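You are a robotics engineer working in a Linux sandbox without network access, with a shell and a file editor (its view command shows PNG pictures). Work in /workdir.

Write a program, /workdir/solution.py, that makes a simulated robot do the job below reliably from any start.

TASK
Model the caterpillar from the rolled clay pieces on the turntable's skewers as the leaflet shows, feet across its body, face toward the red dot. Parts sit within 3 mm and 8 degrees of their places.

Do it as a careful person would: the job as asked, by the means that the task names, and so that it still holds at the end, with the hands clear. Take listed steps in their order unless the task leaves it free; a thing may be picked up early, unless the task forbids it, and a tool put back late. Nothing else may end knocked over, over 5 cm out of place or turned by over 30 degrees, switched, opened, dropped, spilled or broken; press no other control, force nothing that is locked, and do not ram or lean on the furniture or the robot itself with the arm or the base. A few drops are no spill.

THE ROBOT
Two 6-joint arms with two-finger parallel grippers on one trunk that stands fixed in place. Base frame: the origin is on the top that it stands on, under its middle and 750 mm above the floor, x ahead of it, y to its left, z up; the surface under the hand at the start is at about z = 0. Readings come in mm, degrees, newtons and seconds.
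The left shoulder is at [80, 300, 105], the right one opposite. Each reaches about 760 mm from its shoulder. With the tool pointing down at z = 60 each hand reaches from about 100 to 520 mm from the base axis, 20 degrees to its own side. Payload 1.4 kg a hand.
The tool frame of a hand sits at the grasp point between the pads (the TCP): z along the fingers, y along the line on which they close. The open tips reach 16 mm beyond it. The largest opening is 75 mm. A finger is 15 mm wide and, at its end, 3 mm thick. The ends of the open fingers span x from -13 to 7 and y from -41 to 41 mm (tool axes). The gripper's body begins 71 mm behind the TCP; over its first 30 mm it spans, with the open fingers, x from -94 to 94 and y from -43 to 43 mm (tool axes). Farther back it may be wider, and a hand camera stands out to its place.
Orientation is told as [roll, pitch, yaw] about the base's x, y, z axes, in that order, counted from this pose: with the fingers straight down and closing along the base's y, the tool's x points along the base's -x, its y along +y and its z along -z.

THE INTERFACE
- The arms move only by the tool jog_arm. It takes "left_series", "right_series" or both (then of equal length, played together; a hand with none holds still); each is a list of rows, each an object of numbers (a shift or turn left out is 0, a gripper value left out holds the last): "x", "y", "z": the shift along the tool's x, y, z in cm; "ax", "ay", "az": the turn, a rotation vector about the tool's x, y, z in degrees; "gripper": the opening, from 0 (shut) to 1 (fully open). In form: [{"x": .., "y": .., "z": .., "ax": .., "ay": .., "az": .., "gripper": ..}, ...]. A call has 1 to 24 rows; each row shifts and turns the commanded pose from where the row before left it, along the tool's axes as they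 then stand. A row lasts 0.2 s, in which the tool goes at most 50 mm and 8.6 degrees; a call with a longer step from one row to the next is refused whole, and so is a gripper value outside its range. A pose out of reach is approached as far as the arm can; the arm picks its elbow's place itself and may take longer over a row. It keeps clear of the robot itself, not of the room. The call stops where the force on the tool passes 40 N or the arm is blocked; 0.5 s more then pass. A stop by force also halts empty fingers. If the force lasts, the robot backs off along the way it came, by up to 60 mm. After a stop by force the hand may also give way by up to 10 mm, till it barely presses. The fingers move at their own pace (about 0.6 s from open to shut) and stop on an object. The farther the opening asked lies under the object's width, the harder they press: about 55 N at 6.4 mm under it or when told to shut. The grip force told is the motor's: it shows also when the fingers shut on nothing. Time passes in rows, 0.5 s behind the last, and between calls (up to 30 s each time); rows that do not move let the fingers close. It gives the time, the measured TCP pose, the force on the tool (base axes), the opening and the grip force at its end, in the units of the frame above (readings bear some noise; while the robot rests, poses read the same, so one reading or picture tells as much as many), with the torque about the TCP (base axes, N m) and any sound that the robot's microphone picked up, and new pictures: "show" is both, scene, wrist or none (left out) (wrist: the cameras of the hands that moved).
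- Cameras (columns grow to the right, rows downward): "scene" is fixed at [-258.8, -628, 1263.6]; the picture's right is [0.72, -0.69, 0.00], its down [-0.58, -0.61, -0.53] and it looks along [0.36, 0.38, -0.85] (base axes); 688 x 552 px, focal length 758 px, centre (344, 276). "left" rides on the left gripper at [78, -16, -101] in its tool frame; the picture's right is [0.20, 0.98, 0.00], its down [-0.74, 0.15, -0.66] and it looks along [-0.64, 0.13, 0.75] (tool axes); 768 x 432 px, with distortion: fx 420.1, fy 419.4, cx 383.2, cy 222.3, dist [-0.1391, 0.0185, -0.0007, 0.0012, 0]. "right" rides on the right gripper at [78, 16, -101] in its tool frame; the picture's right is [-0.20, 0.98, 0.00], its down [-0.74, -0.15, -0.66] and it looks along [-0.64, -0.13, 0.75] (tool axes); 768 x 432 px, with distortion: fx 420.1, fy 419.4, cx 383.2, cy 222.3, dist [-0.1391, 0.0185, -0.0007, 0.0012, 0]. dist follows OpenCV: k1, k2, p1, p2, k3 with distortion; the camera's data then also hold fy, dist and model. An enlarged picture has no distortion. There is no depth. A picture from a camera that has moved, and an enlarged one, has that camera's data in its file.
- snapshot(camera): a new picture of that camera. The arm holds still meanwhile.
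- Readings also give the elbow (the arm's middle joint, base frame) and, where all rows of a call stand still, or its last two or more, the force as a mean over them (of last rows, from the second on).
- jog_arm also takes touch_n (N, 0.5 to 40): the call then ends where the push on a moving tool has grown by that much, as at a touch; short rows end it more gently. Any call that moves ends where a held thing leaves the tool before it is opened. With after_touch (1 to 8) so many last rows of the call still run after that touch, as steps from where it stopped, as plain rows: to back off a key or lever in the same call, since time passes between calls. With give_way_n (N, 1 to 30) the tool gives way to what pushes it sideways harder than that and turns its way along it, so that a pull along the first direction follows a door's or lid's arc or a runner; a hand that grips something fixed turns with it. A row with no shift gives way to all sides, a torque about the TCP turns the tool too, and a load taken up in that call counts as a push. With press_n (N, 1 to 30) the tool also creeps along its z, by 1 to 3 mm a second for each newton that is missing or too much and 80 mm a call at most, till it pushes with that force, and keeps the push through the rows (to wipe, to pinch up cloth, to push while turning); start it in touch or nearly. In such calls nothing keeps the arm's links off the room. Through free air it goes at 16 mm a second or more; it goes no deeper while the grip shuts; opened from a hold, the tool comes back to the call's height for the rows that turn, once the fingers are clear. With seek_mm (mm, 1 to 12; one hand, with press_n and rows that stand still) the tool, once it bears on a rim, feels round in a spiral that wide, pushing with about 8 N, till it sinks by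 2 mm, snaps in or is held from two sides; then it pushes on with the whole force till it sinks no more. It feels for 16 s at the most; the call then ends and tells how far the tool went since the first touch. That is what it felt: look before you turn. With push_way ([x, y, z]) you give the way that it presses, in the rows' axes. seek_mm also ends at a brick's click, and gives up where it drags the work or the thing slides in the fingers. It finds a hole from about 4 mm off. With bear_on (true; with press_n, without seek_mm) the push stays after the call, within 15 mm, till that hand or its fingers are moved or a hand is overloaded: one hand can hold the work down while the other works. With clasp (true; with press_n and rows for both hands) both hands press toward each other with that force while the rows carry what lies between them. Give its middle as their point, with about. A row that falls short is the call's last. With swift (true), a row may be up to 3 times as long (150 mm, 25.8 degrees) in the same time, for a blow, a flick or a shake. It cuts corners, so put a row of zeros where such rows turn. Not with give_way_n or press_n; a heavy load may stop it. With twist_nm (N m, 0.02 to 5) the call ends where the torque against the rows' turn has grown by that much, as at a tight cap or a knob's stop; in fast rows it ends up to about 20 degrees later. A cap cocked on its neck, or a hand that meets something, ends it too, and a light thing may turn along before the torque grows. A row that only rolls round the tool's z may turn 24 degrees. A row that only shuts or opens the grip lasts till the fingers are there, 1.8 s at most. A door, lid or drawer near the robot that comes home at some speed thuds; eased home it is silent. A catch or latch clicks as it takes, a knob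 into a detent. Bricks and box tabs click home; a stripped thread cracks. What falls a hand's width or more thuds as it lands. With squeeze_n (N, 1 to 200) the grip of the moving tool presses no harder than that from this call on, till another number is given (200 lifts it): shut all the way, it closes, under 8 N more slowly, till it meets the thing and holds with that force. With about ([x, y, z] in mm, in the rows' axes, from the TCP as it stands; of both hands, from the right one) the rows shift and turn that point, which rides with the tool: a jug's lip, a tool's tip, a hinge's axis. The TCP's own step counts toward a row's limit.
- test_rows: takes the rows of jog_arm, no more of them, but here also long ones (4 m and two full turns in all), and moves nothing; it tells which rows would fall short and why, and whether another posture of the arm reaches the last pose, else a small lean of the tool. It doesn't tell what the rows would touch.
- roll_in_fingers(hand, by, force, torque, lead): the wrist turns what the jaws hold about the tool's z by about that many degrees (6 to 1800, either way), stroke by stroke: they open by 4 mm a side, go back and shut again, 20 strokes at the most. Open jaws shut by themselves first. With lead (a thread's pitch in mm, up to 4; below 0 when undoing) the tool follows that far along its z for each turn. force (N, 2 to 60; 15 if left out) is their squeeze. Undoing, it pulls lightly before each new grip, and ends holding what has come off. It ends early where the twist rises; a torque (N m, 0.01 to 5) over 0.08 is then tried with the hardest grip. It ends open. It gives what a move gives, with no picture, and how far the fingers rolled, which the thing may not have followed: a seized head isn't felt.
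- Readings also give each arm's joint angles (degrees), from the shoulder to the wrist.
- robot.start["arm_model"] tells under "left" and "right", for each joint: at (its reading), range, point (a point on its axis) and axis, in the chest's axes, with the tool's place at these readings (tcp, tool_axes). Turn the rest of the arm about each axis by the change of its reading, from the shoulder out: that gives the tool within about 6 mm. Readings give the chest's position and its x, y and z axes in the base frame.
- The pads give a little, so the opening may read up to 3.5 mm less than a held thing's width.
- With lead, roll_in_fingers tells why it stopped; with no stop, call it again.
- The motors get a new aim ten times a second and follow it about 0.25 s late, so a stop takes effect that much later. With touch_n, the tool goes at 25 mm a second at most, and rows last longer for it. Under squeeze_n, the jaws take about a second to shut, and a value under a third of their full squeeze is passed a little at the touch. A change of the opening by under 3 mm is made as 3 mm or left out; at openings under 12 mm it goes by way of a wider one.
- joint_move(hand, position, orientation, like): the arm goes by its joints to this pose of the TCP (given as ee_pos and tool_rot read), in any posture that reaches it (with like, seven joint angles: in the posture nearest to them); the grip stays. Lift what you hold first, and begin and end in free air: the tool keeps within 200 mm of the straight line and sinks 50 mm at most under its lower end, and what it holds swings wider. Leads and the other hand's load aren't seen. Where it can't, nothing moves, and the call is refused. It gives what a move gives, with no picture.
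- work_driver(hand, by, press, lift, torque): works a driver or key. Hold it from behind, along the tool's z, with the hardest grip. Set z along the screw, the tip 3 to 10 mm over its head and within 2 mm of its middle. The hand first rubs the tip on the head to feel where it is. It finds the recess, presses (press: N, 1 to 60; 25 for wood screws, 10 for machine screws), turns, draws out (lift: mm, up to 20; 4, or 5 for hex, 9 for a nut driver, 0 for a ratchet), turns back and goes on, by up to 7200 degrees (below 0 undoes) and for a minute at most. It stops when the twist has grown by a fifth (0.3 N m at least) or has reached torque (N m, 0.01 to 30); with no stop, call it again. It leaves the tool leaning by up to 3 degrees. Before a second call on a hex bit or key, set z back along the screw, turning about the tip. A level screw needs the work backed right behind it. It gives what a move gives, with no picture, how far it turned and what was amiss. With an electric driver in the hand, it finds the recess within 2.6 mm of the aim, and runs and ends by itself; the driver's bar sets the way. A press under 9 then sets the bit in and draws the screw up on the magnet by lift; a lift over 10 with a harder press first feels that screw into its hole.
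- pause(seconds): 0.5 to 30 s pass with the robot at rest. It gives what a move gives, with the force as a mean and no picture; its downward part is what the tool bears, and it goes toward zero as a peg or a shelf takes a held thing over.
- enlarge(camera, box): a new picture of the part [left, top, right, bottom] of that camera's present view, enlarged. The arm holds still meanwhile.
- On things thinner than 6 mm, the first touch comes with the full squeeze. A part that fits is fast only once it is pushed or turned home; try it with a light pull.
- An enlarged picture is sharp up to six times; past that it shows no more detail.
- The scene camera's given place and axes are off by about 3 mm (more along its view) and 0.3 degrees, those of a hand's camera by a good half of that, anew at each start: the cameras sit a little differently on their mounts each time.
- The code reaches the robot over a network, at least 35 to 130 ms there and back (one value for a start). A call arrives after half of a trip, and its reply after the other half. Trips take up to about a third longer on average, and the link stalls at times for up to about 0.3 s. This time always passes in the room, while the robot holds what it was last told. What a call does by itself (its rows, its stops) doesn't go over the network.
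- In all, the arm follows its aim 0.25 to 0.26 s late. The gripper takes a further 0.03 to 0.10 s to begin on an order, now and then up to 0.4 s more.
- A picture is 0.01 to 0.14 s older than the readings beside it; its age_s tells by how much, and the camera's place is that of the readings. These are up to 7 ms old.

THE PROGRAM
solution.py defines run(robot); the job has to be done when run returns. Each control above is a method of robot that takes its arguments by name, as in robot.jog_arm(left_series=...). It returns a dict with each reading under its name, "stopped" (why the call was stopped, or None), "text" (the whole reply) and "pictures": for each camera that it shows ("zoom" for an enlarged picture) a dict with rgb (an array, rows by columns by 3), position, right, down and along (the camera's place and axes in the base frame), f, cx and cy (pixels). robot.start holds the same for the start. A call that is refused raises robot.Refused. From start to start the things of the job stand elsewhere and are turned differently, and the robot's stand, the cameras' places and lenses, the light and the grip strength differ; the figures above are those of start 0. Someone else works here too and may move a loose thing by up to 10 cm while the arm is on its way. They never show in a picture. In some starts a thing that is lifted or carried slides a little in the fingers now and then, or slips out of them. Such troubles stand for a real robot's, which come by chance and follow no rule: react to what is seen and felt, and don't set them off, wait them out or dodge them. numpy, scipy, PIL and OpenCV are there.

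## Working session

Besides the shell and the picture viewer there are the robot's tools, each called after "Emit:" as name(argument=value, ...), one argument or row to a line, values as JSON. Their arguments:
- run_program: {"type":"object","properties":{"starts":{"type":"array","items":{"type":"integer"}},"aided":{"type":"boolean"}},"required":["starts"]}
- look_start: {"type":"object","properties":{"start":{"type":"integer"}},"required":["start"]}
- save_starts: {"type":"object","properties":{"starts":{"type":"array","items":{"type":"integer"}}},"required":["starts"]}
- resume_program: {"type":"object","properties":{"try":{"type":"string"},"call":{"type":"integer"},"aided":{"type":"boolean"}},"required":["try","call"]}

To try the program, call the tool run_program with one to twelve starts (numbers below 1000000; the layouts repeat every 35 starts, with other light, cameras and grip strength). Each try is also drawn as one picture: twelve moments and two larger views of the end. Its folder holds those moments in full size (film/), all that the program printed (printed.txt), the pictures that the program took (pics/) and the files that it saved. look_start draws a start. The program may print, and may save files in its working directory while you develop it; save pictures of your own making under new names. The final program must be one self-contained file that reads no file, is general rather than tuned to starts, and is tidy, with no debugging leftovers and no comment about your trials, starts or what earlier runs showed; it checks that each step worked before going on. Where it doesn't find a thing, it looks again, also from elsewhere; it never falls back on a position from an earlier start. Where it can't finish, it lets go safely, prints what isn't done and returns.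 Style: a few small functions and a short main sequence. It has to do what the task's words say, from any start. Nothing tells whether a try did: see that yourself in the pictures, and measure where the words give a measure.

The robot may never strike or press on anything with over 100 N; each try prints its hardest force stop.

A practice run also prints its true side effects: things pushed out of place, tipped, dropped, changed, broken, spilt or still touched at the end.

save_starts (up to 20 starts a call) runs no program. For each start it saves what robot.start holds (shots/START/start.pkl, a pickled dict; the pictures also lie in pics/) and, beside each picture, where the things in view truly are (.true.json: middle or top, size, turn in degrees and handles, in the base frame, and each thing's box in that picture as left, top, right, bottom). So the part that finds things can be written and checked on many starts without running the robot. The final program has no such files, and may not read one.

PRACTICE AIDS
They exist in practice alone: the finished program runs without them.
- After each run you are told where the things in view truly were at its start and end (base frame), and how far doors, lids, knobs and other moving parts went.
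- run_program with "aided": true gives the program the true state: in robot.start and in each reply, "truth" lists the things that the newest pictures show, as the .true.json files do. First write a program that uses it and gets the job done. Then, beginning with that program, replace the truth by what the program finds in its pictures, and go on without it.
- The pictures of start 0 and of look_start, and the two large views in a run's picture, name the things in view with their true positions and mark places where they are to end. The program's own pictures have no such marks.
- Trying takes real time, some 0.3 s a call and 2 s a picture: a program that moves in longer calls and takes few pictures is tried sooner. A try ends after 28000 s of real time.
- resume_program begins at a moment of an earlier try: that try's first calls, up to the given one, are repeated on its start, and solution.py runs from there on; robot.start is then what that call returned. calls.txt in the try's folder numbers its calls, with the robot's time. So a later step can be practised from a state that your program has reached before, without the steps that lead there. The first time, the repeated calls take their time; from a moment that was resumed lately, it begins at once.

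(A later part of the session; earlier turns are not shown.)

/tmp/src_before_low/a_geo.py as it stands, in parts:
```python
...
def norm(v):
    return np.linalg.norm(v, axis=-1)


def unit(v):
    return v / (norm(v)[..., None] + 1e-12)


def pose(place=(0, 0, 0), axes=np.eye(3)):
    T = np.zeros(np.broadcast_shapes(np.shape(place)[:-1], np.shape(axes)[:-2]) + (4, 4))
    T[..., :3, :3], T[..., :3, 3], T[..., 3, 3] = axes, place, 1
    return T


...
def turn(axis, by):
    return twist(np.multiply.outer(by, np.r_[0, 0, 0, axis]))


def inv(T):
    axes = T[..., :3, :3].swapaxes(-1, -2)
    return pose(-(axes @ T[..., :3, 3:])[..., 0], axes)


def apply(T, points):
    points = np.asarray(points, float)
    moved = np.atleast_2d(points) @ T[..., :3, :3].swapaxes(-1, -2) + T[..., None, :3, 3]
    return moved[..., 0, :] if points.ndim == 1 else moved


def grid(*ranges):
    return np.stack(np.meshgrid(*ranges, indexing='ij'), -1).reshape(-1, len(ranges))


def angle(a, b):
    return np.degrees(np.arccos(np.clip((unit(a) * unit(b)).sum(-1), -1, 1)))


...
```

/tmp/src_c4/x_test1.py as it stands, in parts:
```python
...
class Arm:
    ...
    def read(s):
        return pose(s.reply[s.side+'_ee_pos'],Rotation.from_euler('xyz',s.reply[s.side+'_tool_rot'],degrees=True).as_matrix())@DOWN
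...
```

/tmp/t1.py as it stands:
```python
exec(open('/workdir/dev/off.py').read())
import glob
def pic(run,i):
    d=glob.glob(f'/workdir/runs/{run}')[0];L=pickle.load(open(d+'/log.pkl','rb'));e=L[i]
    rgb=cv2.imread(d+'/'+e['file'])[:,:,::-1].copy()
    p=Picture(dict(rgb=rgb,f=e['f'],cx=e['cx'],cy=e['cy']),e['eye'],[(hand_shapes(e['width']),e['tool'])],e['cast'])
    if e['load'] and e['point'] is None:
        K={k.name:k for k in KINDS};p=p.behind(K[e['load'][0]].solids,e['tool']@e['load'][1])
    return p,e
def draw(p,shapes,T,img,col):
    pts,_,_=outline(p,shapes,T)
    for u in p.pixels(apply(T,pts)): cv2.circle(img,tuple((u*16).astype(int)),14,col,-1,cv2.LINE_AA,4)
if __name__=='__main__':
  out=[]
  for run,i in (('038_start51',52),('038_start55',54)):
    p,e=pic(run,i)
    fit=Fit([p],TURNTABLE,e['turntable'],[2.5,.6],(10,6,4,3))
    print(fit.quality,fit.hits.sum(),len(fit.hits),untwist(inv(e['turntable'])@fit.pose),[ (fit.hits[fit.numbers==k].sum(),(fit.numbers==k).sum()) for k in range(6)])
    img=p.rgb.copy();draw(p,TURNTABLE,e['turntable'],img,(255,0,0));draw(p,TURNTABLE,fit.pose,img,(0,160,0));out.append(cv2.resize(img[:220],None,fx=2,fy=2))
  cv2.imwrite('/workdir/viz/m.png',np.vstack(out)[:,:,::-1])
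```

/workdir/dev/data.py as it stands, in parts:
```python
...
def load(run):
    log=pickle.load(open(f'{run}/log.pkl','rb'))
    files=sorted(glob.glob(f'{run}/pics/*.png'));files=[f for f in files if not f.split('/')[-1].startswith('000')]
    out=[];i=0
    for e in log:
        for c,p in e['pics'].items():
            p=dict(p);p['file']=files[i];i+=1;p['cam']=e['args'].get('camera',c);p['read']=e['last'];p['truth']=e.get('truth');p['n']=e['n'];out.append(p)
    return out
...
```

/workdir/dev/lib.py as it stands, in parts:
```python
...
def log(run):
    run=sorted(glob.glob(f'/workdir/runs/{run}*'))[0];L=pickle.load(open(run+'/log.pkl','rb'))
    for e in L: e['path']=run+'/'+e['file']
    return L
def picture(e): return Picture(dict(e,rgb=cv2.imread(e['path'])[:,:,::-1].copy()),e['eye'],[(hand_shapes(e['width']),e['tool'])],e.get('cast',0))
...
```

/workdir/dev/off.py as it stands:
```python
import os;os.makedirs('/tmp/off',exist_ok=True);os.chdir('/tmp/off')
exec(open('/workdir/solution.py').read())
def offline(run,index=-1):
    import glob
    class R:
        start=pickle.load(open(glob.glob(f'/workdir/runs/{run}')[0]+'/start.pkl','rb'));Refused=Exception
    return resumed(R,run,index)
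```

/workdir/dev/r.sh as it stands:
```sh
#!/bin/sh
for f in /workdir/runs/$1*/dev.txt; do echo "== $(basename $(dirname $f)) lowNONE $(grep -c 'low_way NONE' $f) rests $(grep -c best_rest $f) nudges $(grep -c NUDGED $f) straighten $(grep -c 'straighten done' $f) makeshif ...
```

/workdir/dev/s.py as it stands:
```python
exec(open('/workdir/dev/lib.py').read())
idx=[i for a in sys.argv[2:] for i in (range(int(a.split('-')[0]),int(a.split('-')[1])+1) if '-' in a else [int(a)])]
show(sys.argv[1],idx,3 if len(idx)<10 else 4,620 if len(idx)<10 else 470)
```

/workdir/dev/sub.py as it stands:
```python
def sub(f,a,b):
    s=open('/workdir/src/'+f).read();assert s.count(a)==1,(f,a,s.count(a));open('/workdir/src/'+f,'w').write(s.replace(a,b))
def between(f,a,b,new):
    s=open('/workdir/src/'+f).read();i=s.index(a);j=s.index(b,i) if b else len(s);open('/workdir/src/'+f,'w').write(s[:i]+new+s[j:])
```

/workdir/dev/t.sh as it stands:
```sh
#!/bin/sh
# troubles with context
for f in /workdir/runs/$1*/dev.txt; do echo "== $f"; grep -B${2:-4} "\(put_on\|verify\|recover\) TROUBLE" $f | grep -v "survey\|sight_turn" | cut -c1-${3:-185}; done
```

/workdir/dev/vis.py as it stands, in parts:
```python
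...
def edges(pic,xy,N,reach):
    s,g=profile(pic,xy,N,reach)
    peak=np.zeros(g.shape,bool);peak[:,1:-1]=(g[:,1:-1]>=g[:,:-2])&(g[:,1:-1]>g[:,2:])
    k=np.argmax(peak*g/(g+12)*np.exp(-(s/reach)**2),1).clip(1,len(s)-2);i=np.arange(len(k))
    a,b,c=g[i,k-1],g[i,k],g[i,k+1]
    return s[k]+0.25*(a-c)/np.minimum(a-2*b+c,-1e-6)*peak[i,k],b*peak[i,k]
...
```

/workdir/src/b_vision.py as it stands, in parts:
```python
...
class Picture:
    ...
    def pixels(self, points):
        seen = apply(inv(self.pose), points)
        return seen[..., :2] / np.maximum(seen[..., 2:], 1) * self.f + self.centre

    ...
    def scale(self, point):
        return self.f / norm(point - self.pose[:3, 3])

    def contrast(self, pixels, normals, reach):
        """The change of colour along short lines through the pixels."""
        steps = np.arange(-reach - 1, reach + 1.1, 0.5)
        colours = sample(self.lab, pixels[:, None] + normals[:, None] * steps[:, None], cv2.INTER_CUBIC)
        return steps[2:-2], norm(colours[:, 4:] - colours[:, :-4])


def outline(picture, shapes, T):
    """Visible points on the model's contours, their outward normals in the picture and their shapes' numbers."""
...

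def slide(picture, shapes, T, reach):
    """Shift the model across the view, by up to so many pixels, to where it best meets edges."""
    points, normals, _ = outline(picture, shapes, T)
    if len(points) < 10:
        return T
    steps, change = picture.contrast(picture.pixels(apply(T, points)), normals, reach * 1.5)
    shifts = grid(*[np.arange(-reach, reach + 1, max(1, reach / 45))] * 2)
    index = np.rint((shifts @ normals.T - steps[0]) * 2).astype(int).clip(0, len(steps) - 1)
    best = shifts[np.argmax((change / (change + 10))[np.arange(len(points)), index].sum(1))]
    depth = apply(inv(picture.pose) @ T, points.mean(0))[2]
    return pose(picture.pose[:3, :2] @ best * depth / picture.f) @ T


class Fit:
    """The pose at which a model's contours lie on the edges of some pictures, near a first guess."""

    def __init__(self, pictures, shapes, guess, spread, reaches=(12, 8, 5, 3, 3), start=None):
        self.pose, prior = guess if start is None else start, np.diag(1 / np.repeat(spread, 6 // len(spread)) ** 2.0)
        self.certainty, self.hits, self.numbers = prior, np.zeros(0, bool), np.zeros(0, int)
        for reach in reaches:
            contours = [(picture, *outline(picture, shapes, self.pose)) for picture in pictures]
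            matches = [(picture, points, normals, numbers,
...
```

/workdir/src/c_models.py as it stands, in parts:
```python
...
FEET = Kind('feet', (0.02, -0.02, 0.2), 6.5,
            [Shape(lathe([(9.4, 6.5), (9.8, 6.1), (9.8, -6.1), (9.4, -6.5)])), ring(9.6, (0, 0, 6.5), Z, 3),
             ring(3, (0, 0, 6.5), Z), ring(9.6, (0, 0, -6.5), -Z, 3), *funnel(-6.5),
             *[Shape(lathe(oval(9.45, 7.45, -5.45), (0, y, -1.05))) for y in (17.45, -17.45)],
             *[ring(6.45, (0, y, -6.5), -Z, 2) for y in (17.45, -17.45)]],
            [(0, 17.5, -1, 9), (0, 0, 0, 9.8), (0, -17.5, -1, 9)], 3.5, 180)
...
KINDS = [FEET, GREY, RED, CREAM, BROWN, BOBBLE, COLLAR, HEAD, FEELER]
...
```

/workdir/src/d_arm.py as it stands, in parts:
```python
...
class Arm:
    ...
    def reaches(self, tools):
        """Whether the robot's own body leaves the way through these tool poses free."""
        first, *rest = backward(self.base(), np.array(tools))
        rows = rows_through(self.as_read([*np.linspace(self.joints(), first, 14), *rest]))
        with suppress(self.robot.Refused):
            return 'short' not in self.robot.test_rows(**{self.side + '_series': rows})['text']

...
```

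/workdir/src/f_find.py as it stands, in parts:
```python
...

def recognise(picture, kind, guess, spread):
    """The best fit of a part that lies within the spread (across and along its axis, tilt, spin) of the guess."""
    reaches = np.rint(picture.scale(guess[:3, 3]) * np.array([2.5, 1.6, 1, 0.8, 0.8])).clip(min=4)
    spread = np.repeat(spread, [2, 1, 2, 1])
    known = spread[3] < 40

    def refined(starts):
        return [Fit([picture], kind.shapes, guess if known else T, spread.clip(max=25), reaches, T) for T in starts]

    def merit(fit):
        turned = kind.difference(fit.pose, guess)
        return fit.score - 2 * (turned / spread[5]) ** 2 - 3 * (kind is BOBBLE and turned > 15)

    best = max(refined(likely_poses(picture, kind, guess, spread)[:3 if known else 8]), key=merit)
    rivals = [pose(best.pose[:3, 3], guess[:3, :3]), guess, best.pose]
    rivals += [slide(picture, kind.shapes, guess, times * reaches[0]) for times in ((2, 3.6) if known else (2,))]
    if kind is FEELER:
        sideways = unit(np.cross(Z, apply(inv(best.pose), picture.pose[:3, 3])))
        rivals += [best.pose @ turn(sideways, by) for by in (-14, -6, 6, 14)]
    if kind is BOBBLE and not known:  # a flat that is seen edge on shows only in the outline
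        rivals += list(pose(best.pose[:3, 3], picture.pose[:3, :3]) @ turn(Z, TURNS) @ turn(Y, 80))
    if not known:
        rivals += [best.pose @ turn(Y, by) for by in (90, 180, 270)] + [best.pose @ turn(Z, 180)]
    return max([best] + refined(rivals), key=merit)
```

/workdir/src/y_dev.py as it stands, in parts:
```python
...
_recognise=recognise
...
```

```bash
cd /workdir; sh dev/r.sh 048; sh dev/t.sh 048_start6[47] 3 150 | grep -v "^--"; grep "feet" runs/048_start68/dev.txt | grep -v "survey" | grep "179.0, 335\|best_grasp\|TROUBLE" | sed 's/  */ /g; s/ moved \[[^]]*\]//' | cut -c1-140 | head -50; grep survey runs/048_start68/dev.txt | grep -o "feet [0-9.]* \[[^]]*\]" | sort | uniq -c | sort -rn | head
```

```text
== 048_start58 lowNONE 0 rests 6 nudges 2 straighten 1 makeshift 0 room 0 search 0 stops 2 clear 14 last: 3/5
== 048_start60 lowNONE 0 rests 3 nudges 0 straighten 0 makeshift 0 room 0 search 0 stops 0 clear 17 last: 0/0
== 048_start62 lowNONE 0 rests 3 nudges 8 straighten 2 makeshift 1 room 0 search 0 stops 0 clear 18 last: 3/2
== 048_start63 lowNONE 0 rests 2 nudges 1 straighten 0 makeshift 0 room 0 search 0 stops 0 clear 17 last: 0/1
== 048_start64 lowNONE 0 rests 2 nudges 2 straighten 1 makeshift 1 room 0 search 0 stops 0 clear 9 last: 3/0
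== 048_start65 lowNONE 0 rests 2 nudges 7 straighten 2 makeshift 1 room 0 search 0 stops 0 clear 9 last: 5/2
== 048_start66 lowNONE 0 rests 0 nudges 6 straighten 0 makeshift 0 room 0 search 0 stops 0 clear 18 last: 0/6
== 048_start67 lowNONE 0 rests 1 nudges 0 straighten 2 makeshift 0 room 0 search 0 stops 0 clear 18 last: 4/2
== 048_start68 lowNONE 0 rests 1 nudges 0 straighten 1 makeshift 18 room 17 search 564 stops 0 clear 17 last: 
== /workdir/runs/048_start64/dev.txt
[250 t378 v77]    measure_load feet q0.68 m0 at [361.6   6.5  52.1] tilt 1 moved [ 1.1 -0.2  0.5] 4.2 true [378.0, 8.0, 53.0] 0 -117.0
[250 t378 v77]       straight 0.8 0 err [ 0.1  1.  -0.9] 26.6deg F [-0.6  0.1 -0.2] 19.0
[252 t381 v77] straighten TROUBLE OutOfReach the right arm cannot reach there ['straighten', 'ease', 'straight', 'straight']
[252 t381 v77] verify TROUBLE OutOfReach the right arm cannot reach there ['verify', 'straighten', 'ease', 'straight', 'straight']
== /workdir/runs/048_start67/dev.txt
[125 t208 v40]       straight 1 3 err [-0.2 -0.7 -0.1] 0.2deg F [ 0.2  0.8 -0.5] 29.1
[127 t210 v41]    measure_load feet q0.31 m0 at [366.7  -6.2  52.8] tilt 1 moved [-0.  -0.5  0.2] 1.2 true [372.0, 2.0, 53.0] 0 -84.0
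[129 t213 v41] straighten TROUBLE Trouble the feet has slipped ['straighten', 'measure_load']
[129 t213 v41] verify TROUBLE Trouble the feet has slipped ['verify', 'straighten', 'measure_load']
[80 t160 v31] best_grasp feet 12.9 right pitch -40 slant -0 20.0
[117 t214 v39] best_grasp feet 1.0 left pitch 39 slant -0 20.0
[160 t303 v54] best_grasp feet 2.1 left pitch 29 slant -0 20.0
[202 t386 v69] best_grasp feet 1.6 left pitch 30 slant 0 20.0
[242 t462 v84] best_grasp feet 0.5 right pitch -40 slant 0 20.0
[262 t495 v90] best_grasp feet 16.8 left pitch -30 slant -0 20.0
[298 t541 v102] best_grasp feet 25.0 left pitch -2 slant 11 20.0
[315 t578 v106] best_grasp feet 5.3 right pitch -20 slant -0 54.0
[357 t641 v118] examine feet q0.30 m0 at [165.8 318. 16.3] tilt 4 14.8 true [179.0, 335.0, 10.0] 90 103.0
[385 t689 v131] examine feet q0.25 m0 at [164.3 318.2 9.5] tilt 104 104.3 true [179.0, 335.0, 10.0] 90 103.0
[465 t867 v173] examine feet q0.29 m0 at [170. 324.3 8.5] tilt 109 108.7 true [179.0, 335.0, 10.0] 90 103.0
[517 t975 v202] examine feet q0.20 m0 at [167.8 321.7 7.1] tilt 43 42.7 true [179.0, 335.0, 10.0] 90 103.0
[535 t1021 v210] examine feet q0.34 m0 at [176.8 133.3 4.9] tilt 94 93.9 true [179.0, 335.0, 10.0] 90 103.0
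[543 t1044 v213] examine feet q0.36 m0 at [173. 154. 11.9] tilt 84 84.4 true [179.0, 335.0, 10.0] 90 103.0
[548 t1056 v216] examine feet q0.77 m0 at [161.7 316.6 10.8] tilt 85 85.2 true [179.0, 335.0, 10.0] 90 103.0
[552 t1066 v218] examine feet q0.39 m0 at [168.3 317.2 3.8] tilt 38 37.9 true [179.0, 335.0, 10.0] 90 103.0
[555 t1074 v220] examine feet q0.16 m0 at [160. 320. 0.] tilt 56 75.4 true [179.0, 335.0, 10.0] 90 103.0
[558 t1080 v222] examine feet q0.24 m0 at [172.9 321.5 9.4] tilt 10 65.3 true [179.0, 335.0, 10.0] 90 103.0
[558 t1080 v222] best_grasp TROUBLE Crowded no way to take the feet ['best_grasp']
[561 t1087 v224] examine feet q0.30 m0 at [164.1 318.3 8.9] tilt 105 105.3 true [179.0, 335.0, 10.0] 90 103.0
[589 t1136 v237] examine feet q0.75 m0 at [161.6 317.2 10.9] tilt 61 60.7 true [179.0, 335.0, 10.0] 90 103.0
[593 t1147 v239] examine feet q0.25 m0 at [168.2 306. 14.5] tilt 102 102.5 true [179.0, 335.0, 10.0] 90 103.0
[596 t1154 v241] examine feet q0.13 m0 at [165.9 304.7 12.2] tilt 53 84.3 true [179.0, 335.0, 10.0] 90 103.0
[599 t1161 v243] examine feet q0.23 m0 at [166.3 303.1 11. ] tilt 37 37.5 true [179.0, 335.0, 10.0] 90 103.0
[599 t1161 v243] best_grasp TROUBLE Crowded no way to take the feet ['best_grasp']
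[602 t1166 v245] examine feet q0.31 m0 at [165.1 317.5 13.2] tilt 99 98.7 true [179.0, 335.0, 10.0] 90 103.0
[715 t1406 v302] examine feet q0.36 m0 at [162.4 317.3 9. ] tilt 73 73.0 true [179.0, 335.0, 10.0] 90 103.0
[771 t1535 v330] examine feet q0.80 m0 at [162.9 316.6 11. ] tilt 87 86.5 true [179.0, 335.0, 10.0] 90 103.0
[775 t1544 v332] examine feet q0.26 m0 at [168.3 317.3 10.4] tilt 34 33.7 true [179.0, 335.0, 10.0] 90 103.0
[778 t1553 v334] examine feet q0.15 m0 at [165.9 311.1 4.7] tilt 60 60.1 true [179.0, 335.0, 10.0] 90 103.0
[781 t1560 v336] examine feet q0.86 m4 at [160.9 316.1 10.9] tilt 89 89.4 true [179.0, 335.0, 10.0] 90 103.0
[781 t1560 v336] best_grasp TROUBLE Crowded no way to take the feet ['best_grasp']
[784 t1565 v338] examine feet q0.38 m0 at [162.8 317.5 12.9] tilt 76 76.2 true [179.0, 335.0, 10.0] 90 103.0
[889 t1771 v394] examine feet q0.30 m0 at [164.6 318.7 10.2] tilt 54 53.8 true [179.0, 335.0, 10.0] 90 103.0
[959 t1931 v429] examine feet q0.31 m0 at [169.3 324.1 7.8] tilt 75 75.2 true [179.0, 335.0, 10.0] 90 103.0
[987 t2001 v444] examine feet q0.68 m0 at [162.5 328. -8.8] tilt 88 87.9 true [179.0, 335.0, 10.0] 90 103.0
[992 t2016 v446] examine feet q0.86 m5 at [160.4 316.5 11.5] tilt 89 88.9 true [179.0, 335.0, 10.0] 90 103.0
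[992 t2016 v446] best_grasp TROUBLE Crowded no way to take the feet ['best_grasp']
[995 t2021 v448] examine feet q0.28 m0 at [164.6 317.4 11.5] tilt 94 94.0 true [179.0, 335.0, 10.0] 90 103.0
[1101 t2234 v503] examine feet q0.21 m0 at [166.8 325.9 3.7] tilt 100 100.3 true [179.0, 335.0, 10.0] 90 103.0
[1143 t2321 v526] examine feet q0.67 m0 at [162.2 316.2 11.2] tilt 59 58.6 true [179.0, 335.0, 10.0] 90 103.0
[1147 t2330 v528] examine feet q0.23 m0 at [171.4 312.6 8.2] tilt 54 53.6 true [179.0, 335.0, 10.0] 90 103.0
[1150 t2336 v530] examine feet q0.21 m0 at [168. 304.5 15.5] tilt 54 63.1 true [179.0, 335.0, 10.0] 90 103.0
[1153 t2343 v532] examine feet q0.87 m4 at [160.9 316.7 11.6] tilt 89 88.8 true [179.0, 335.0, 10.0] 90 103.0
[1153 t2343 v532] best_grasp TROUBLE Crowded no way to take the feet ['best_grasp']
[1156 t2348 v534] examine feet q0.31 m0 at [163.2 318.1 8. ] tilt 33 32.8 true [179.0, 335.0, 10.0] 90 103.0
[1184 t2399 v547] examine feet q0.28 m0 at [163.8 319.4 2.8] tilt 37 37.0 true [179.0, 335.0, 10.0] 90 103.0
[1272 t2584 v594] examine feet q0.52 m0 at [163.2 327.2 -3.1] tilt 94 94.4 true [179.0, 335.0, 10.0] 90 103.0
[1277 t2599 v596] examine feet q0.86 m4 at [160.9 317.1 11.9] tilt 89 89.1 true [179.0, 335.0, 10.0] 90 103.0
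[1277 t2599 v596] best_grasp TROUBLE Crowded no way to take the feet ['best_grasp']
      3 feet 0.36 [162 316]
      2 feet 0.51 [212 318]
      2 feet 0.37 [384 -80]
      2 feet 0.36 [168 328]
      2 feet 0.35 [168 328]
      2 feet 0.35 [162 318]
      1 feet 0.53 [192 150]
      1 feet 0.51 [210 320]
      1 feet 0.48 [210 318]
      1 feet 0.47 [408 338]
```

```bash
cd /workdir && python3 dev/s.py 048_start68 118 131 173 216 218 237 330 336 446; grep "v33[0-6]\]\|v21[5-6]\]" runs/048_start68/dev.txt | sed 's/  */ /g' | cut -c1-150;  grep "v\(88\|89\|90\|91\|92\|10[0-6]\)\]" runs/048_start68/dev.txt | grep -v straight | sed 's/  */ /g' | cut -c1-150
```

```text
[548 t1056 v216] examine feet q0.77 m0 at [161.7 316.6 10.8] tilt 85 moved [1.7 0.6 4.3] 85.2 true [179.0, 335.0, 10.0] 90 103.0
[771 t1535 v330] examine feet q0.80 m0 at [162.9 316.6 11. ] tilt 87 moved [0.9 2.6 4.5] 86.5 true [179.0, 335.0, 10.0] 90 103.0
[775 t1544 v332] examine feet q0.26 m0 at [168.3 317.3 10.4] tilt 34 moved [6.3 3.3 3.9] 33.7 true [179.0, 335.0, 10.0] 90 103.0
[778 t1553 v334] examine feet q0.15 m0 at [165.9 311.1 4.7] tilt 60 moved [ 3.9 -2.9 -1.8] 60.1 true [179.0, 335.0, 10.0] 90 103.0
[781 t1560 v336] examine feet q0.86 m4 at [160.9 316.1 10.9] tilt 89 moved [0.9 4.1 4.4] 89.4 true [179.0, 335.0, 10.0] 90 103.0
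[781 t1560 v336] grasp_costs MAKESHIFT inf
[781 t1560 v336] best_grasp TROUBLE Crowded no way to take the feet ['best_grasp']
[781 t1560 v336] make_room done
[258 t484 v88] sight_seated feet q0.86 m1 at [360.8 -10.2 52.8] tilt 0 moved [ 1.5 0.3 -0.3] 0.9 true [367.0, 2.0, 53.0] 0 -90.0
[258 t484 v88] inspect feet True [-0.3 1.5 -0.3 -0.3 -0.1 0.9] 
[262 t495 v90] examine feet q0.92 m2 at [210.6 317.8 16.6] tilt 1 moved [-1.4 -4.2 0.1] 5.3 true [227.0, 335.0, 17.0] 0 -6.0
[262 t495 v90] best_grasp feet 16.8 left pitch -30 slant -0 20.0
[264 t500 v91] approach feet q0.93 m2 at [210.6 321.3 16.7] tilt 1 moved [0. 3.5 0.2] 0.8 true [227.0, 335.0, 17.0] 0 -6.0
[269 t506 v92] measure_load feet q0.91 m1 at [208.3 321.7 41.3] tilt 1 moved [-0. 0.9 -0.3] 0.5 true [225.0, 335.0, 42.0] 0 -6.0
[269 t506 v92] best_seating pitch -31 slant -0 18.0
[269 t506 v92] best_seating pitch -31 slant -0 18.0
[269 t506 v92] low_way 0.6s clear 18 z [ 53 65 66 66 66 66 90 102 114 156]
[295 t535 v100] sight_seated feet q0.86 m1 at [360.4 -9.8 53.4] tilt 0 moved [ 1.1 0.3 -0.1] 1.1 true [367.0, 2.0, 53.0] 0 -90.0
[295 t535 v100] inspect feet True [-0.3 1.1 -0.1 0.1 -0.1 1.1] 
[298 t541 v102] examine feet q0.78 m1 at [403.7 337.4 12.1] tilt 21 moved [-0.3 -2.6 5.6] 33.0 true [422.0, 350.0, 14.0] 22 24.0
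[298 t541 v102] best_grasp feet 25.0 left pitch -2 slant 11 20.0
[300 t545 v103] approach feet q0.86 m1 at [403.4 338.2 14.2] tilt 21 moved [-0.3 0.8 0.7] 1.3 true [422.0, 350.0, 14.0] 22 24.0
[305 t552 v104] measure_load feet q0.83 m1 at [403.1 337.5 39.1] tilt 22 moved [-0.1 0.1 -0.2] 0.5 true [421.0, 350.0, 41.0] 22 24.0
[305 t552 v104] best_seating none
[305 t552 v104] best_rest [223.1 73.1 29.7] pitch -20 slant 0 tilt 2
[305 t552 v104] low_way 0.5s clear 23 z [51 78 78 78 78 66 66 66]
[313 t570 v106] examine feet q0.95 m2 at [224. 74.5 16.8] tilt 1 moved [2. 0.5 0.3] 59.4 true [236.0, 87.0, 17.0] 0 -122.0
[315 t578 v106] best_grasp feet 5.3 right pitch -20 slant -0 54.0
```

View /workdir/viz/m.png

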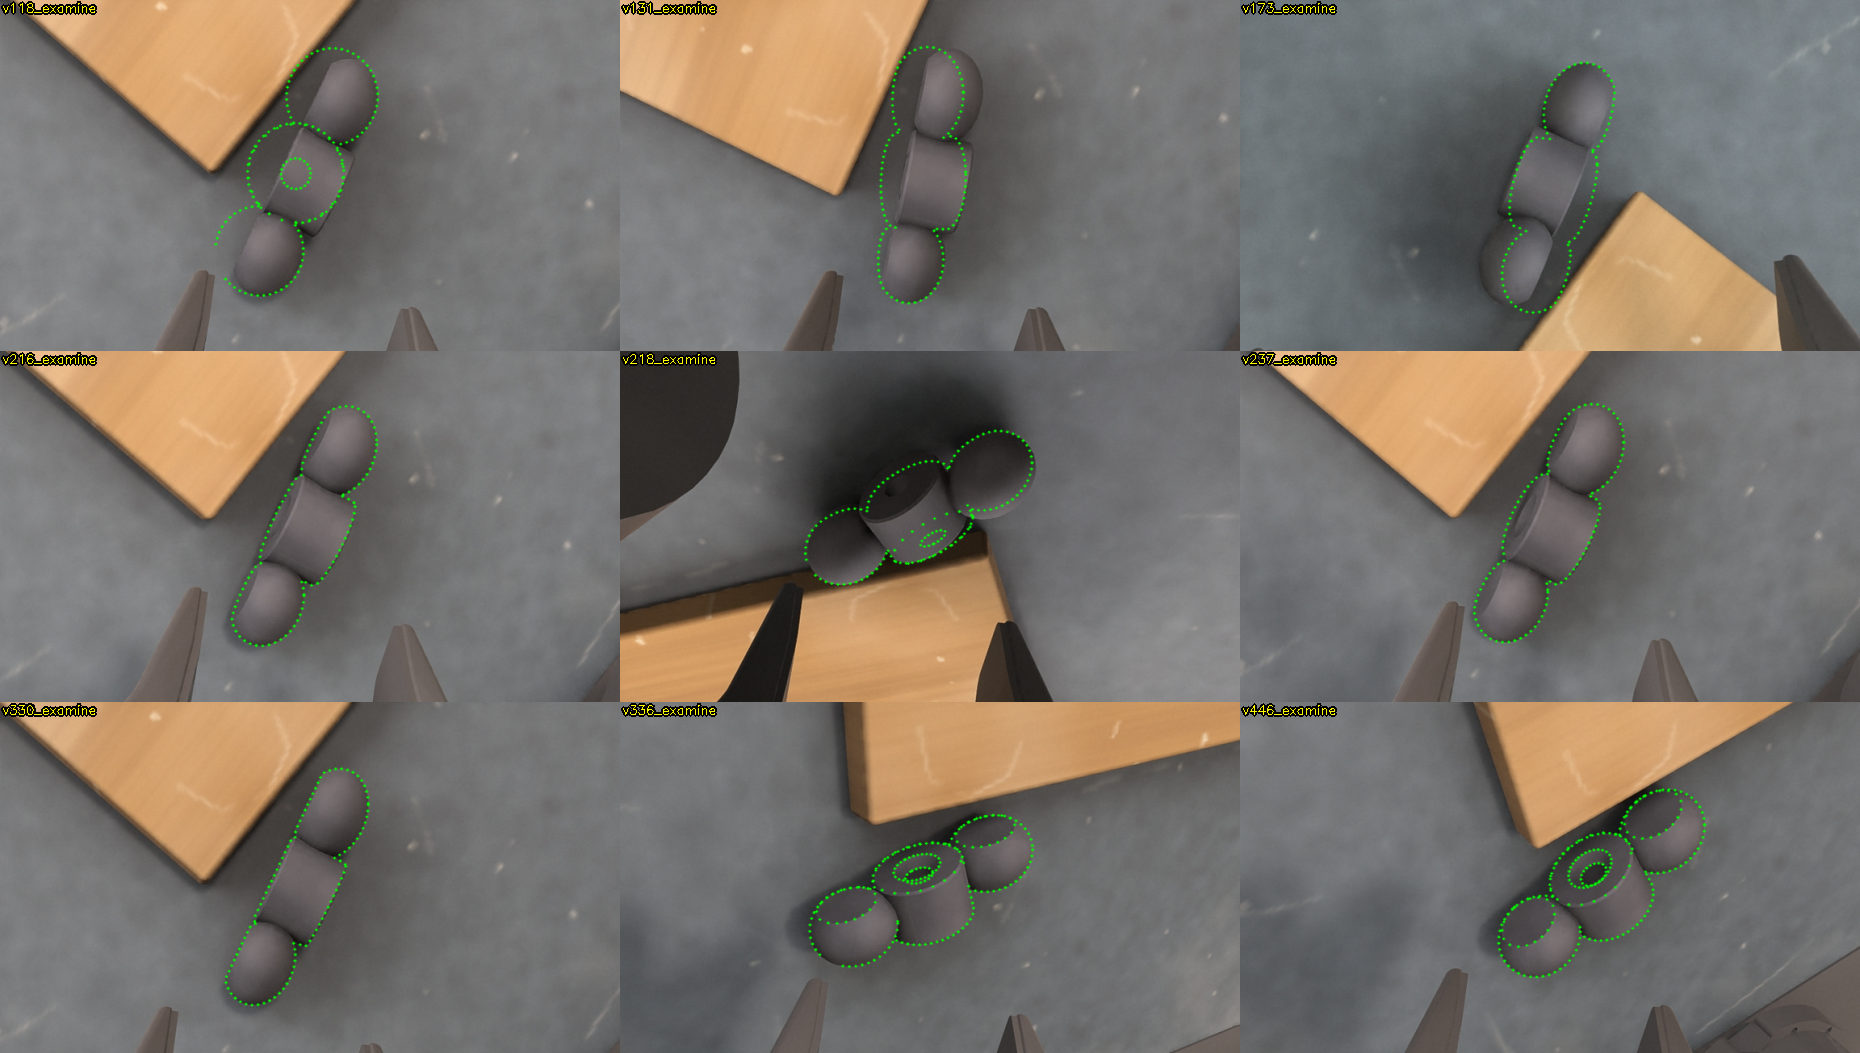

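```bash
cd /workdir && python3 - <<'E'
exec(open('/workdir/dev/sub.py').read())
sub('f_find.py',"""    if not known:
        rivals += [best.pose @ turn(Y, by)""","""    if kind is FEET and not known:  # on their side they show no circles
        rivals += [slide(picture, kind.shapes, lying, 2 * reaches[0]) for lying in laid_level(picture, best.pose, guess[2, 3])]
    if not known:
        rivals += [best.pose @ turn(Y, by)""")
sub('f_find.py',"""def recognise(""","""def laid_level(picture, T, height):
    \"\"\"Poses whose y axis looks as it does at T but lies level at a height, each rolled a quarter turn from the last.\"\"\"
    eye = picture.pose[:3, 3]
    rays = apply(T, np.outer([-15, 15], Y)) - eye
    ends = eye + rays * (height - eye[2]) / rays[:, 2:]
    along = unit(ends[1] - ends[0])
    return pose(ends.mean(0), np.c_[np.cross(along, Z), along, Z]) @ turn(Y, [0, 90, 180, 270])


def recognise(""")
E
./mk.sh; cat > /tmp/t5.py <<'E'
__name__='x'
exec(open('/tmp/t1.py').read())
K={k.name:k for k in KINDS};run='048_start68'
L=pickle.load(open(f'/workdir/runs/{run}/log.pkl','rb'));n=0
for i,e in enumerate(L):
    if e['tag']!='examine' or not e['fits']: continue
    name,guess,spread,T,q,m=e['fits'][0]
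    if name!='feet' or norm(guess[:2,3]-[161,317])>15: continue
    n+=1
    if n>45: break
    p,_=pic(run,i);f=_recognise(p,FEET,guess,spread)
    print(i,f'view {angle(e["eye"][:3,3]-guess[:3,3],Z):.0f} old {q:.2f} new {f.quality:.2f} m{f.marks} t{angle(f.pose[:3,2],Z):.0f} x{f.pose[0,2]:.1f}',f.pose[:3,3].round(),end='\n' if n%2==0 else '  |  ')
E
python3 /tmp/t5.py
```

```text
1759 solution.py
118 view 7 old 0.30 new 0.43 m0 t93 x1.0 [162. 316.   6.]  |  131 view 8 old 0.25 new 0.36 m0 t92 x1.0 [162. 317.   7.]
173 view 18 old 0.29 new 0.31 m0 t81 x-0.9 [169. 326.   6.]  |  202 view 16 old 0.20 new 0.31 m0 t76 x-0.9 [167. 322.   7.]
216 view 15 old 0.77 new 0.42 m0 t86 x-1.0 [161. 316.   8.]  |  218 view 38 old 0.39 new 0.79 m1 t89 x-1.0 [163. 318.   9.]
220 view 50 old 0.16 new 0.22 m0 t46 x-0.7 [164. 311.   6.]  |  222 view 52 old 0.24 new 0.19 m0 t10 x0.1 [171. 317.   6.]
224 view 7 old 0.30 new 0.51 m0 t76 x0.9 [164. 318.  10.]  |  237 view 15 old 0.75 new 0.70 m0 t86 x-1.0 [162. 317.  11.]
239 view 49 old 0.25 new 0.68 m0 t87 x-1.0 [164. 311.   7.]  |  241 view 49 old 0.13 new 0.15 m0 t51 x0.7 [166. 307.  10.]
243 view 43 old 0.23 new 0.23 m0 t145 x0.6 [165. 303.  11.]  |  245 view 7 old 0.31 new 0.81 m0 t87 x-1.0 [163. 317.  11.]
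302 view 7 old 0.36 new 0.80 m0 t87 x-1.0 [162. 317.  11.]  |  330 view 11 old 0.80 new 0.87 m0 t86 x-1.0 [163. 316.  10.]
332 view 46 old 0.26 new 0.83 m0 t90 x-1.0 [164. 317.  10.]  |  334 view 50 old 0.15 new 0.16 m0 t87 x-1.0 [169. 316.  11.]
336 view 39 old 0.86 new 0.84 m4 t89 x-1.0 [161. 316.  11.]  |  338 view 7 old 0.38 new 0.79 m0 t86 x-1.0 [162. 317.  11.]
394 view 10 old 0.30 new 0.44 m0 t94 x1.0 [162. 317.   7.]  |  429 view 17 old 0.31 new 0.33 m0 t76 x-0.9 [169. 324.   7.]
444 view 20 old 0.68 new 0.35 m0 t82 x-0.9 [165. 323.   6.]  |  446 view 42 old 0.86 new 0.86 m4 t89 x-1.0 [160. 316.  11.]
448 view 14 old 0.28 new 0.23 m0 t72 x-0.9 [164. 317.   7.]  |  503 view 20 old 0.21 new 0.61 m0 t90 x-1.0 [164. 324.   7.]
526 view 18 old 0.67 new 0.70 m0 t86 x-1.0 [162. 316.  11.]  |  534 view 15 old 0.31 new 0.74 m0 t86 x-1.0 [162. 317.  11.]
547 view 8 old 0.28 new 0.81 m0 t86 x-1.0 [162. 317.  11.]  |  594 view 18 old 0.52 new 0.32 m0 t76 x-0.9 [166. 323.  10.]
596 view 42 old 0.86 new 0.87 m4 t89 x-1.0 [161. 317.  12.]  |  598 view 8 old 0.40 new 0.84 m0 t86 x-1.0 [162. 317.  11.]
600 view 47 old 0.21 new 0.19 m0 t66 x0.1 [166. 312.   7.]  |  613 view 8 old 0.18 new 0.39 m0 t92 x1.0 [161. 316.   6.]
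663 view 16 old 0.35 new 0.31 m0 t74 x-0.9 [166. 324.   8.]  |  680 view 18 old 0.70 new 0.35 m0 t76 x-0.9 [169. 322.   8.]
682 view 52 old 0.19 new 0.34 m1 t46 x-0.2 [159. 325.   5.]  |  684 view 38 old 0.32 new 0.78 m0 t90 x-1.0 [163. 318.   9.]
686 view 41 old 0.24 new 0.22 m0 t50 x-0.7 [166. 310.   7.]  |  688 view 8 old 0.24 new 0.57 m0 t85 x-1.0 [161. 317.   4.]
701 view 9 old 0.35 new 0.74 m0 t86 x-1.0 [162. 317.  10.]  |  743 view 16 old 0.20 new 0.30 m0 t108 x-0.9 [167. 323.   9.]
769 view 17 old 0.19 new 0.32 m0 t108 x-0.9 [169. 324.   8.]  |  786 view 8 old 0.30 new 0.79 m0 t87 x-1.0 [163. 318.  11.]
794 view 10 old 0.44 new 0.80 m0 t87 x-1.0 [163. 317.  11.]  |  
```

```bash
cd /workdir && python3 - <<'E'
exec(open('/workdir/dev/sub.py').read())
between('f_find.py','def laid_level','def recognise(','')
sub('f_find.py',"""        rivals += [slide(picture, kind.shapes, lying, 2 * reaches[0]) for lying in laid_level(picture, best.pose, guess[2, 3])]
""","""        lying = pose(guess[:3, 3] + 4 * Z) @ turn(Z, np.arange(0, 360, 5)) @ turn(Y, 90)
        rivals += [slide(picture, kind.shapes, some, 5 * reaches[0]) for some in np.split(lying, 4)]
""")
between('b_vision.py','def slide(','class Fit','''def slide(picture, shapes, poses, reach):
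    """Shift the model, from one pose or several, across the view by up to so many pixels to where it best meets edges."""
    shifts, options = grid(*[np.arange(-reach, reach + 1, max(1, reach / 45))] * 2), []
    for T in poses.reshape(-1, 4, 4):
        points, normals, _ = outline(picture, shapes, T)
        if len(points) >= 10:
            steps, change = picture.contrast(picture.pixels(apply(T, points)), normals, reach * 1.5)
            index = np.rint((shifts @ normals.T - steps[0]) * 2).astype(int).clip(0, len(steps) - 1)
            scores = (change / (change + 10))[np.arange(len(points)), index].mean(1)
            depth = apply(inv(picture.pose) @ T, points.mean(0))[2]
            options.append((scores.max(), pose(picture.pose[:3, :2] @ shifts[scores.argmax()] * depth / picture.f) @ T))
    return max(options, key=lambda option: option[0], default=(0, T))[1]


''')
E
./mk.sh; time python3 /tmp/t5.py
```

```text
1752 solution.py
118 view 7 old 0.30 new 0.78 m0 t87 x-1.0 [163. 317.  11.]  |  131 view 8 old 0.25 new 0.85 m0 t87 x-1.0 [162. 317.  11.]
173 view 18 old 0.29 new 0.70 m0 t89 x-1.0 [167. 324.  10.]  |  202 view 16 old 0.20 new 0.71 m0 t90 x-1.0 [165. 319.  12.]
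216 view 15 old 0.77 new 0.75 m0 t85 x-1.0 [162. 317.  11.]  |  218 view 38 old 0.39 new 0.76 m1 t88 x-1.0 [163. 317.   9.]
220 view 50 old 0.16 new 0.22 m0 t46 x-0.7 [164. 311.   6.]  |  222 view 52 old 0.24 new 0.25 m0 t88 x-1.0 [171. 318.  13.]
224 view 7 old 0.30 new 0.79 m0 t87 x-1.0 [162. 317.  11.]  |  237 view 15 old 0.75 new 0.71 m0 t86 x-1.0 [162. 317.  11.]
239 view 49 old 0.25 new 0.68 m0 t87 x-1.0 [164. 311.   7.]  |  241 view 49 old 0.13 new 0.24 m0 t92 x-1.0 [168. 305.  11.]
243 view 43 old 0.23 new 0.23 m0 t145 x0.6 [165. 303.  11.]  |  245 view 7 old 0.31 new 0.43 m0 t107 x0.9 [165. 319.  22.]
302 view 7 old 0.36 new 0.35 m0 t68 x-0.9 [163. 318.  12.]  |  330 view 11 old 0.80 new 0.35 m0 t71 x-0.9 [164. 318.  14.]
332 view 46 old 0.26 new 0.83 m0 t90 x-1.0 [164. 317.  10.]  |  334 view 50 old 0.15 new 0.73 m0 t86 x-1.0 [162. 318.  14.]
336 view 39 old 0.86 new 0.84 m4 t89 x-1.0 [161. 316.  11.]  |  338 view 7 old 0.38 new 0.62 m0 t87 x-1.0 [161. 318.   2.]
394 view 10 old 0.30 new 0.81 m0 t87 x-1.0 [163. 318.  12.]  |  429 view 17 old 0.31 new 0.74 m0 t91 x-1.0 [167. 322.  10.]
444 view 20 old 0.68 new 0.75 m0 t90 x-1.0 [164. 320.  11.]  |  446 view 42 old 0.86 new 0.86 m4 t89 x-1.0 [160. 316.  11.]
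448 view 14 old 0.28 new 0.31 m0 t89 x-1.0 [173. 315.  10.]  |  503 view 20 old 0.21 new 0.72 m0 t90 x-1.0 [164. 322.  13.]
526 view 18 old 0.67 new 0.70 m0 t86 x-1.0 [162. 316.  11.]  |  534 view 15 old 0.31 new 0.73 m0 t86 x-1.0 [162. 317.  11.]
547 view 8 old 0.28 new 0.38 m0 t78 x0.9 [163. 318.   7.]  |  594 view 18 old 0.52 new 0.75 m0 t89 x-1.0 [164. 323.   9.]
596 view 42 old 0.86 new 0.47 m0 t94 x0.9 [162. 318.  11.]  |  598 view 8 old 0.40 new 0.84 m0 t86 x-1.0 [162. 317.  11.]
600 view 47 old 0.21 new 0.79 m0 t87 x-1.0 [161. 318.  13.]  |  613 view 8 old 0.18 new 0.32 m0 t87 x-1.0 [172. 313.   8.]
663 view 16 old 0.35 new 0.68 m0 t90 x-1.0 [164. 322.  12.]  |  680 view 18 old 0.70 new 0.66 m0 t90 x-1.0 [167. 321.  10.]
682 view 52 old 0.19 new 0.34 m1 t46 x-0.2 [159. 325.   5.]  |  684 view 38 old 0.32 new 0.47 m0 t95 x1.0 [166. 318.   8.]
686 view 41 old 0.24 new 0.22 m0 t50 x-0.7 [166. 310.   7.]  |  688 view 8 old 0.24 new 0.36 m0 t95 x-1.0 [163. 317.   9.]
701 view 9 old 0.35 new 0.76 m0 t86 x-1.0 [162. 317.  10.]  |  743 view 16 old 0.20 new 0.75 m0 t90 x-1.0 [164. 322.  11.]
769 view 17 old 0.19 new 0.78 m0 t91 x-1.0 [167. 322.  10.]  |  786 view 8 old 0.30 new 0.61 m0 t85 x-1.0 [163. 319.  15.]
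794 view 10 old 0.44 new 0.81 m0 t87 x-1.0 [163. 317.  11.]  |  
real	1m21.446s
user	2m6.153s
sys	0m1.377s
```

```bash
cd /workdir && cat > /tmp/t6.py <<'E'
__name__='x'
exec(open('/tmp/t1.py').read())
K={k.name:k for k in KINDS};run='048_start68';kind=FEET
L=pickle.load(open(f'/workdir/runs/{run}/log.pkl','rb'))
for i in (220,222,241,243,245,302,330,448,547,596,613,682,684,686,688):
    p,e=pic(run,i);name,guess,spread,T,q,m=e['fits'][0]
    reaches=np.rint(p.scale(guess[:3,3])*np.array([2.5,1.6,1,.8,.8])).clip(min=4)
    lying=pose(guess[:3,3]+4*Z)@turn(Z,np.arange(0,360,5))@turn(Y,90);out=[]
    for n,rs,sp in ((8,reaches,[4,4,8,25,25,25]),(4,reaches[1:],[4,4,8,25,25,25]),(4,reaches,[2,4,4,6,6,6]),(8,reaches,[2,4,4,6,6,6]),(12,reaches,[2,4,4,6,6,6])):
        out.append(max((Fit([p],kind.shapes,slide(p,kind.shapes,s,5*reaches[0]),sp,rs) for s in np.split(lying,n)),key=lambda f:f.score).quality)
    print(i,guess[:3,3],np.round(out,2).tolist())
E
python3 /tmp/t6.py; python3 dev/s.py 048_start68 220 222 243 448 613 688
```

```text
220 [172.  318.    6.5] [0.27, 0.2, 0.24, 0.24, 0.22]
222 [172.  318.    6.5] [0.25, 0.24, 0.19, 0.19, 0.19]
241 [168.  306.    6.5] [0.24, 0.23, 0.21, 0.21, 0.21]
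243 [168.  306.    6.5] [0.13, 0.13, 0.14, 0.11, 0.18]
245 [161.6 317.2  11.5] [0.33, 0.33, 0.32, 0.32, 0.32]
302 [162.  316.    6.5] [0.3, 0.29, 0.28, 0.28, 0.28]
330 [162.  314.    6.5] [0.32, 0.28, 0.29, 0.29, 0.29]
448 [160.4 316.5   9.9] [0.31, 0.3, 0.3, 0.3, 0.3]
547 [162.  316.    6.5] [0.32, 0.31, 0.33, 0.33, 0.33]
596 [164.  326.    6.5] [0.17, 0.15, 0.11, 0.19, 0.86]
613 [162.  314.    6.5] [0.32, 0.36, 0.32, 0.32, 0.32]
682 [166.  326.    6.5] [0.25, 0.24, 0.25, 0.25, 0.25]
684 [172.  316.    6.5] [0.47, 0.46, 0.45, 0.45, 0.45]
686 [172.  316.    6.5] [0.18, 0.17, 0.15, 0.17, 0.22]
688 [166.3 323.7   1.8] [0.3, 0.31, 0.29, 0.29, 0.29]
```

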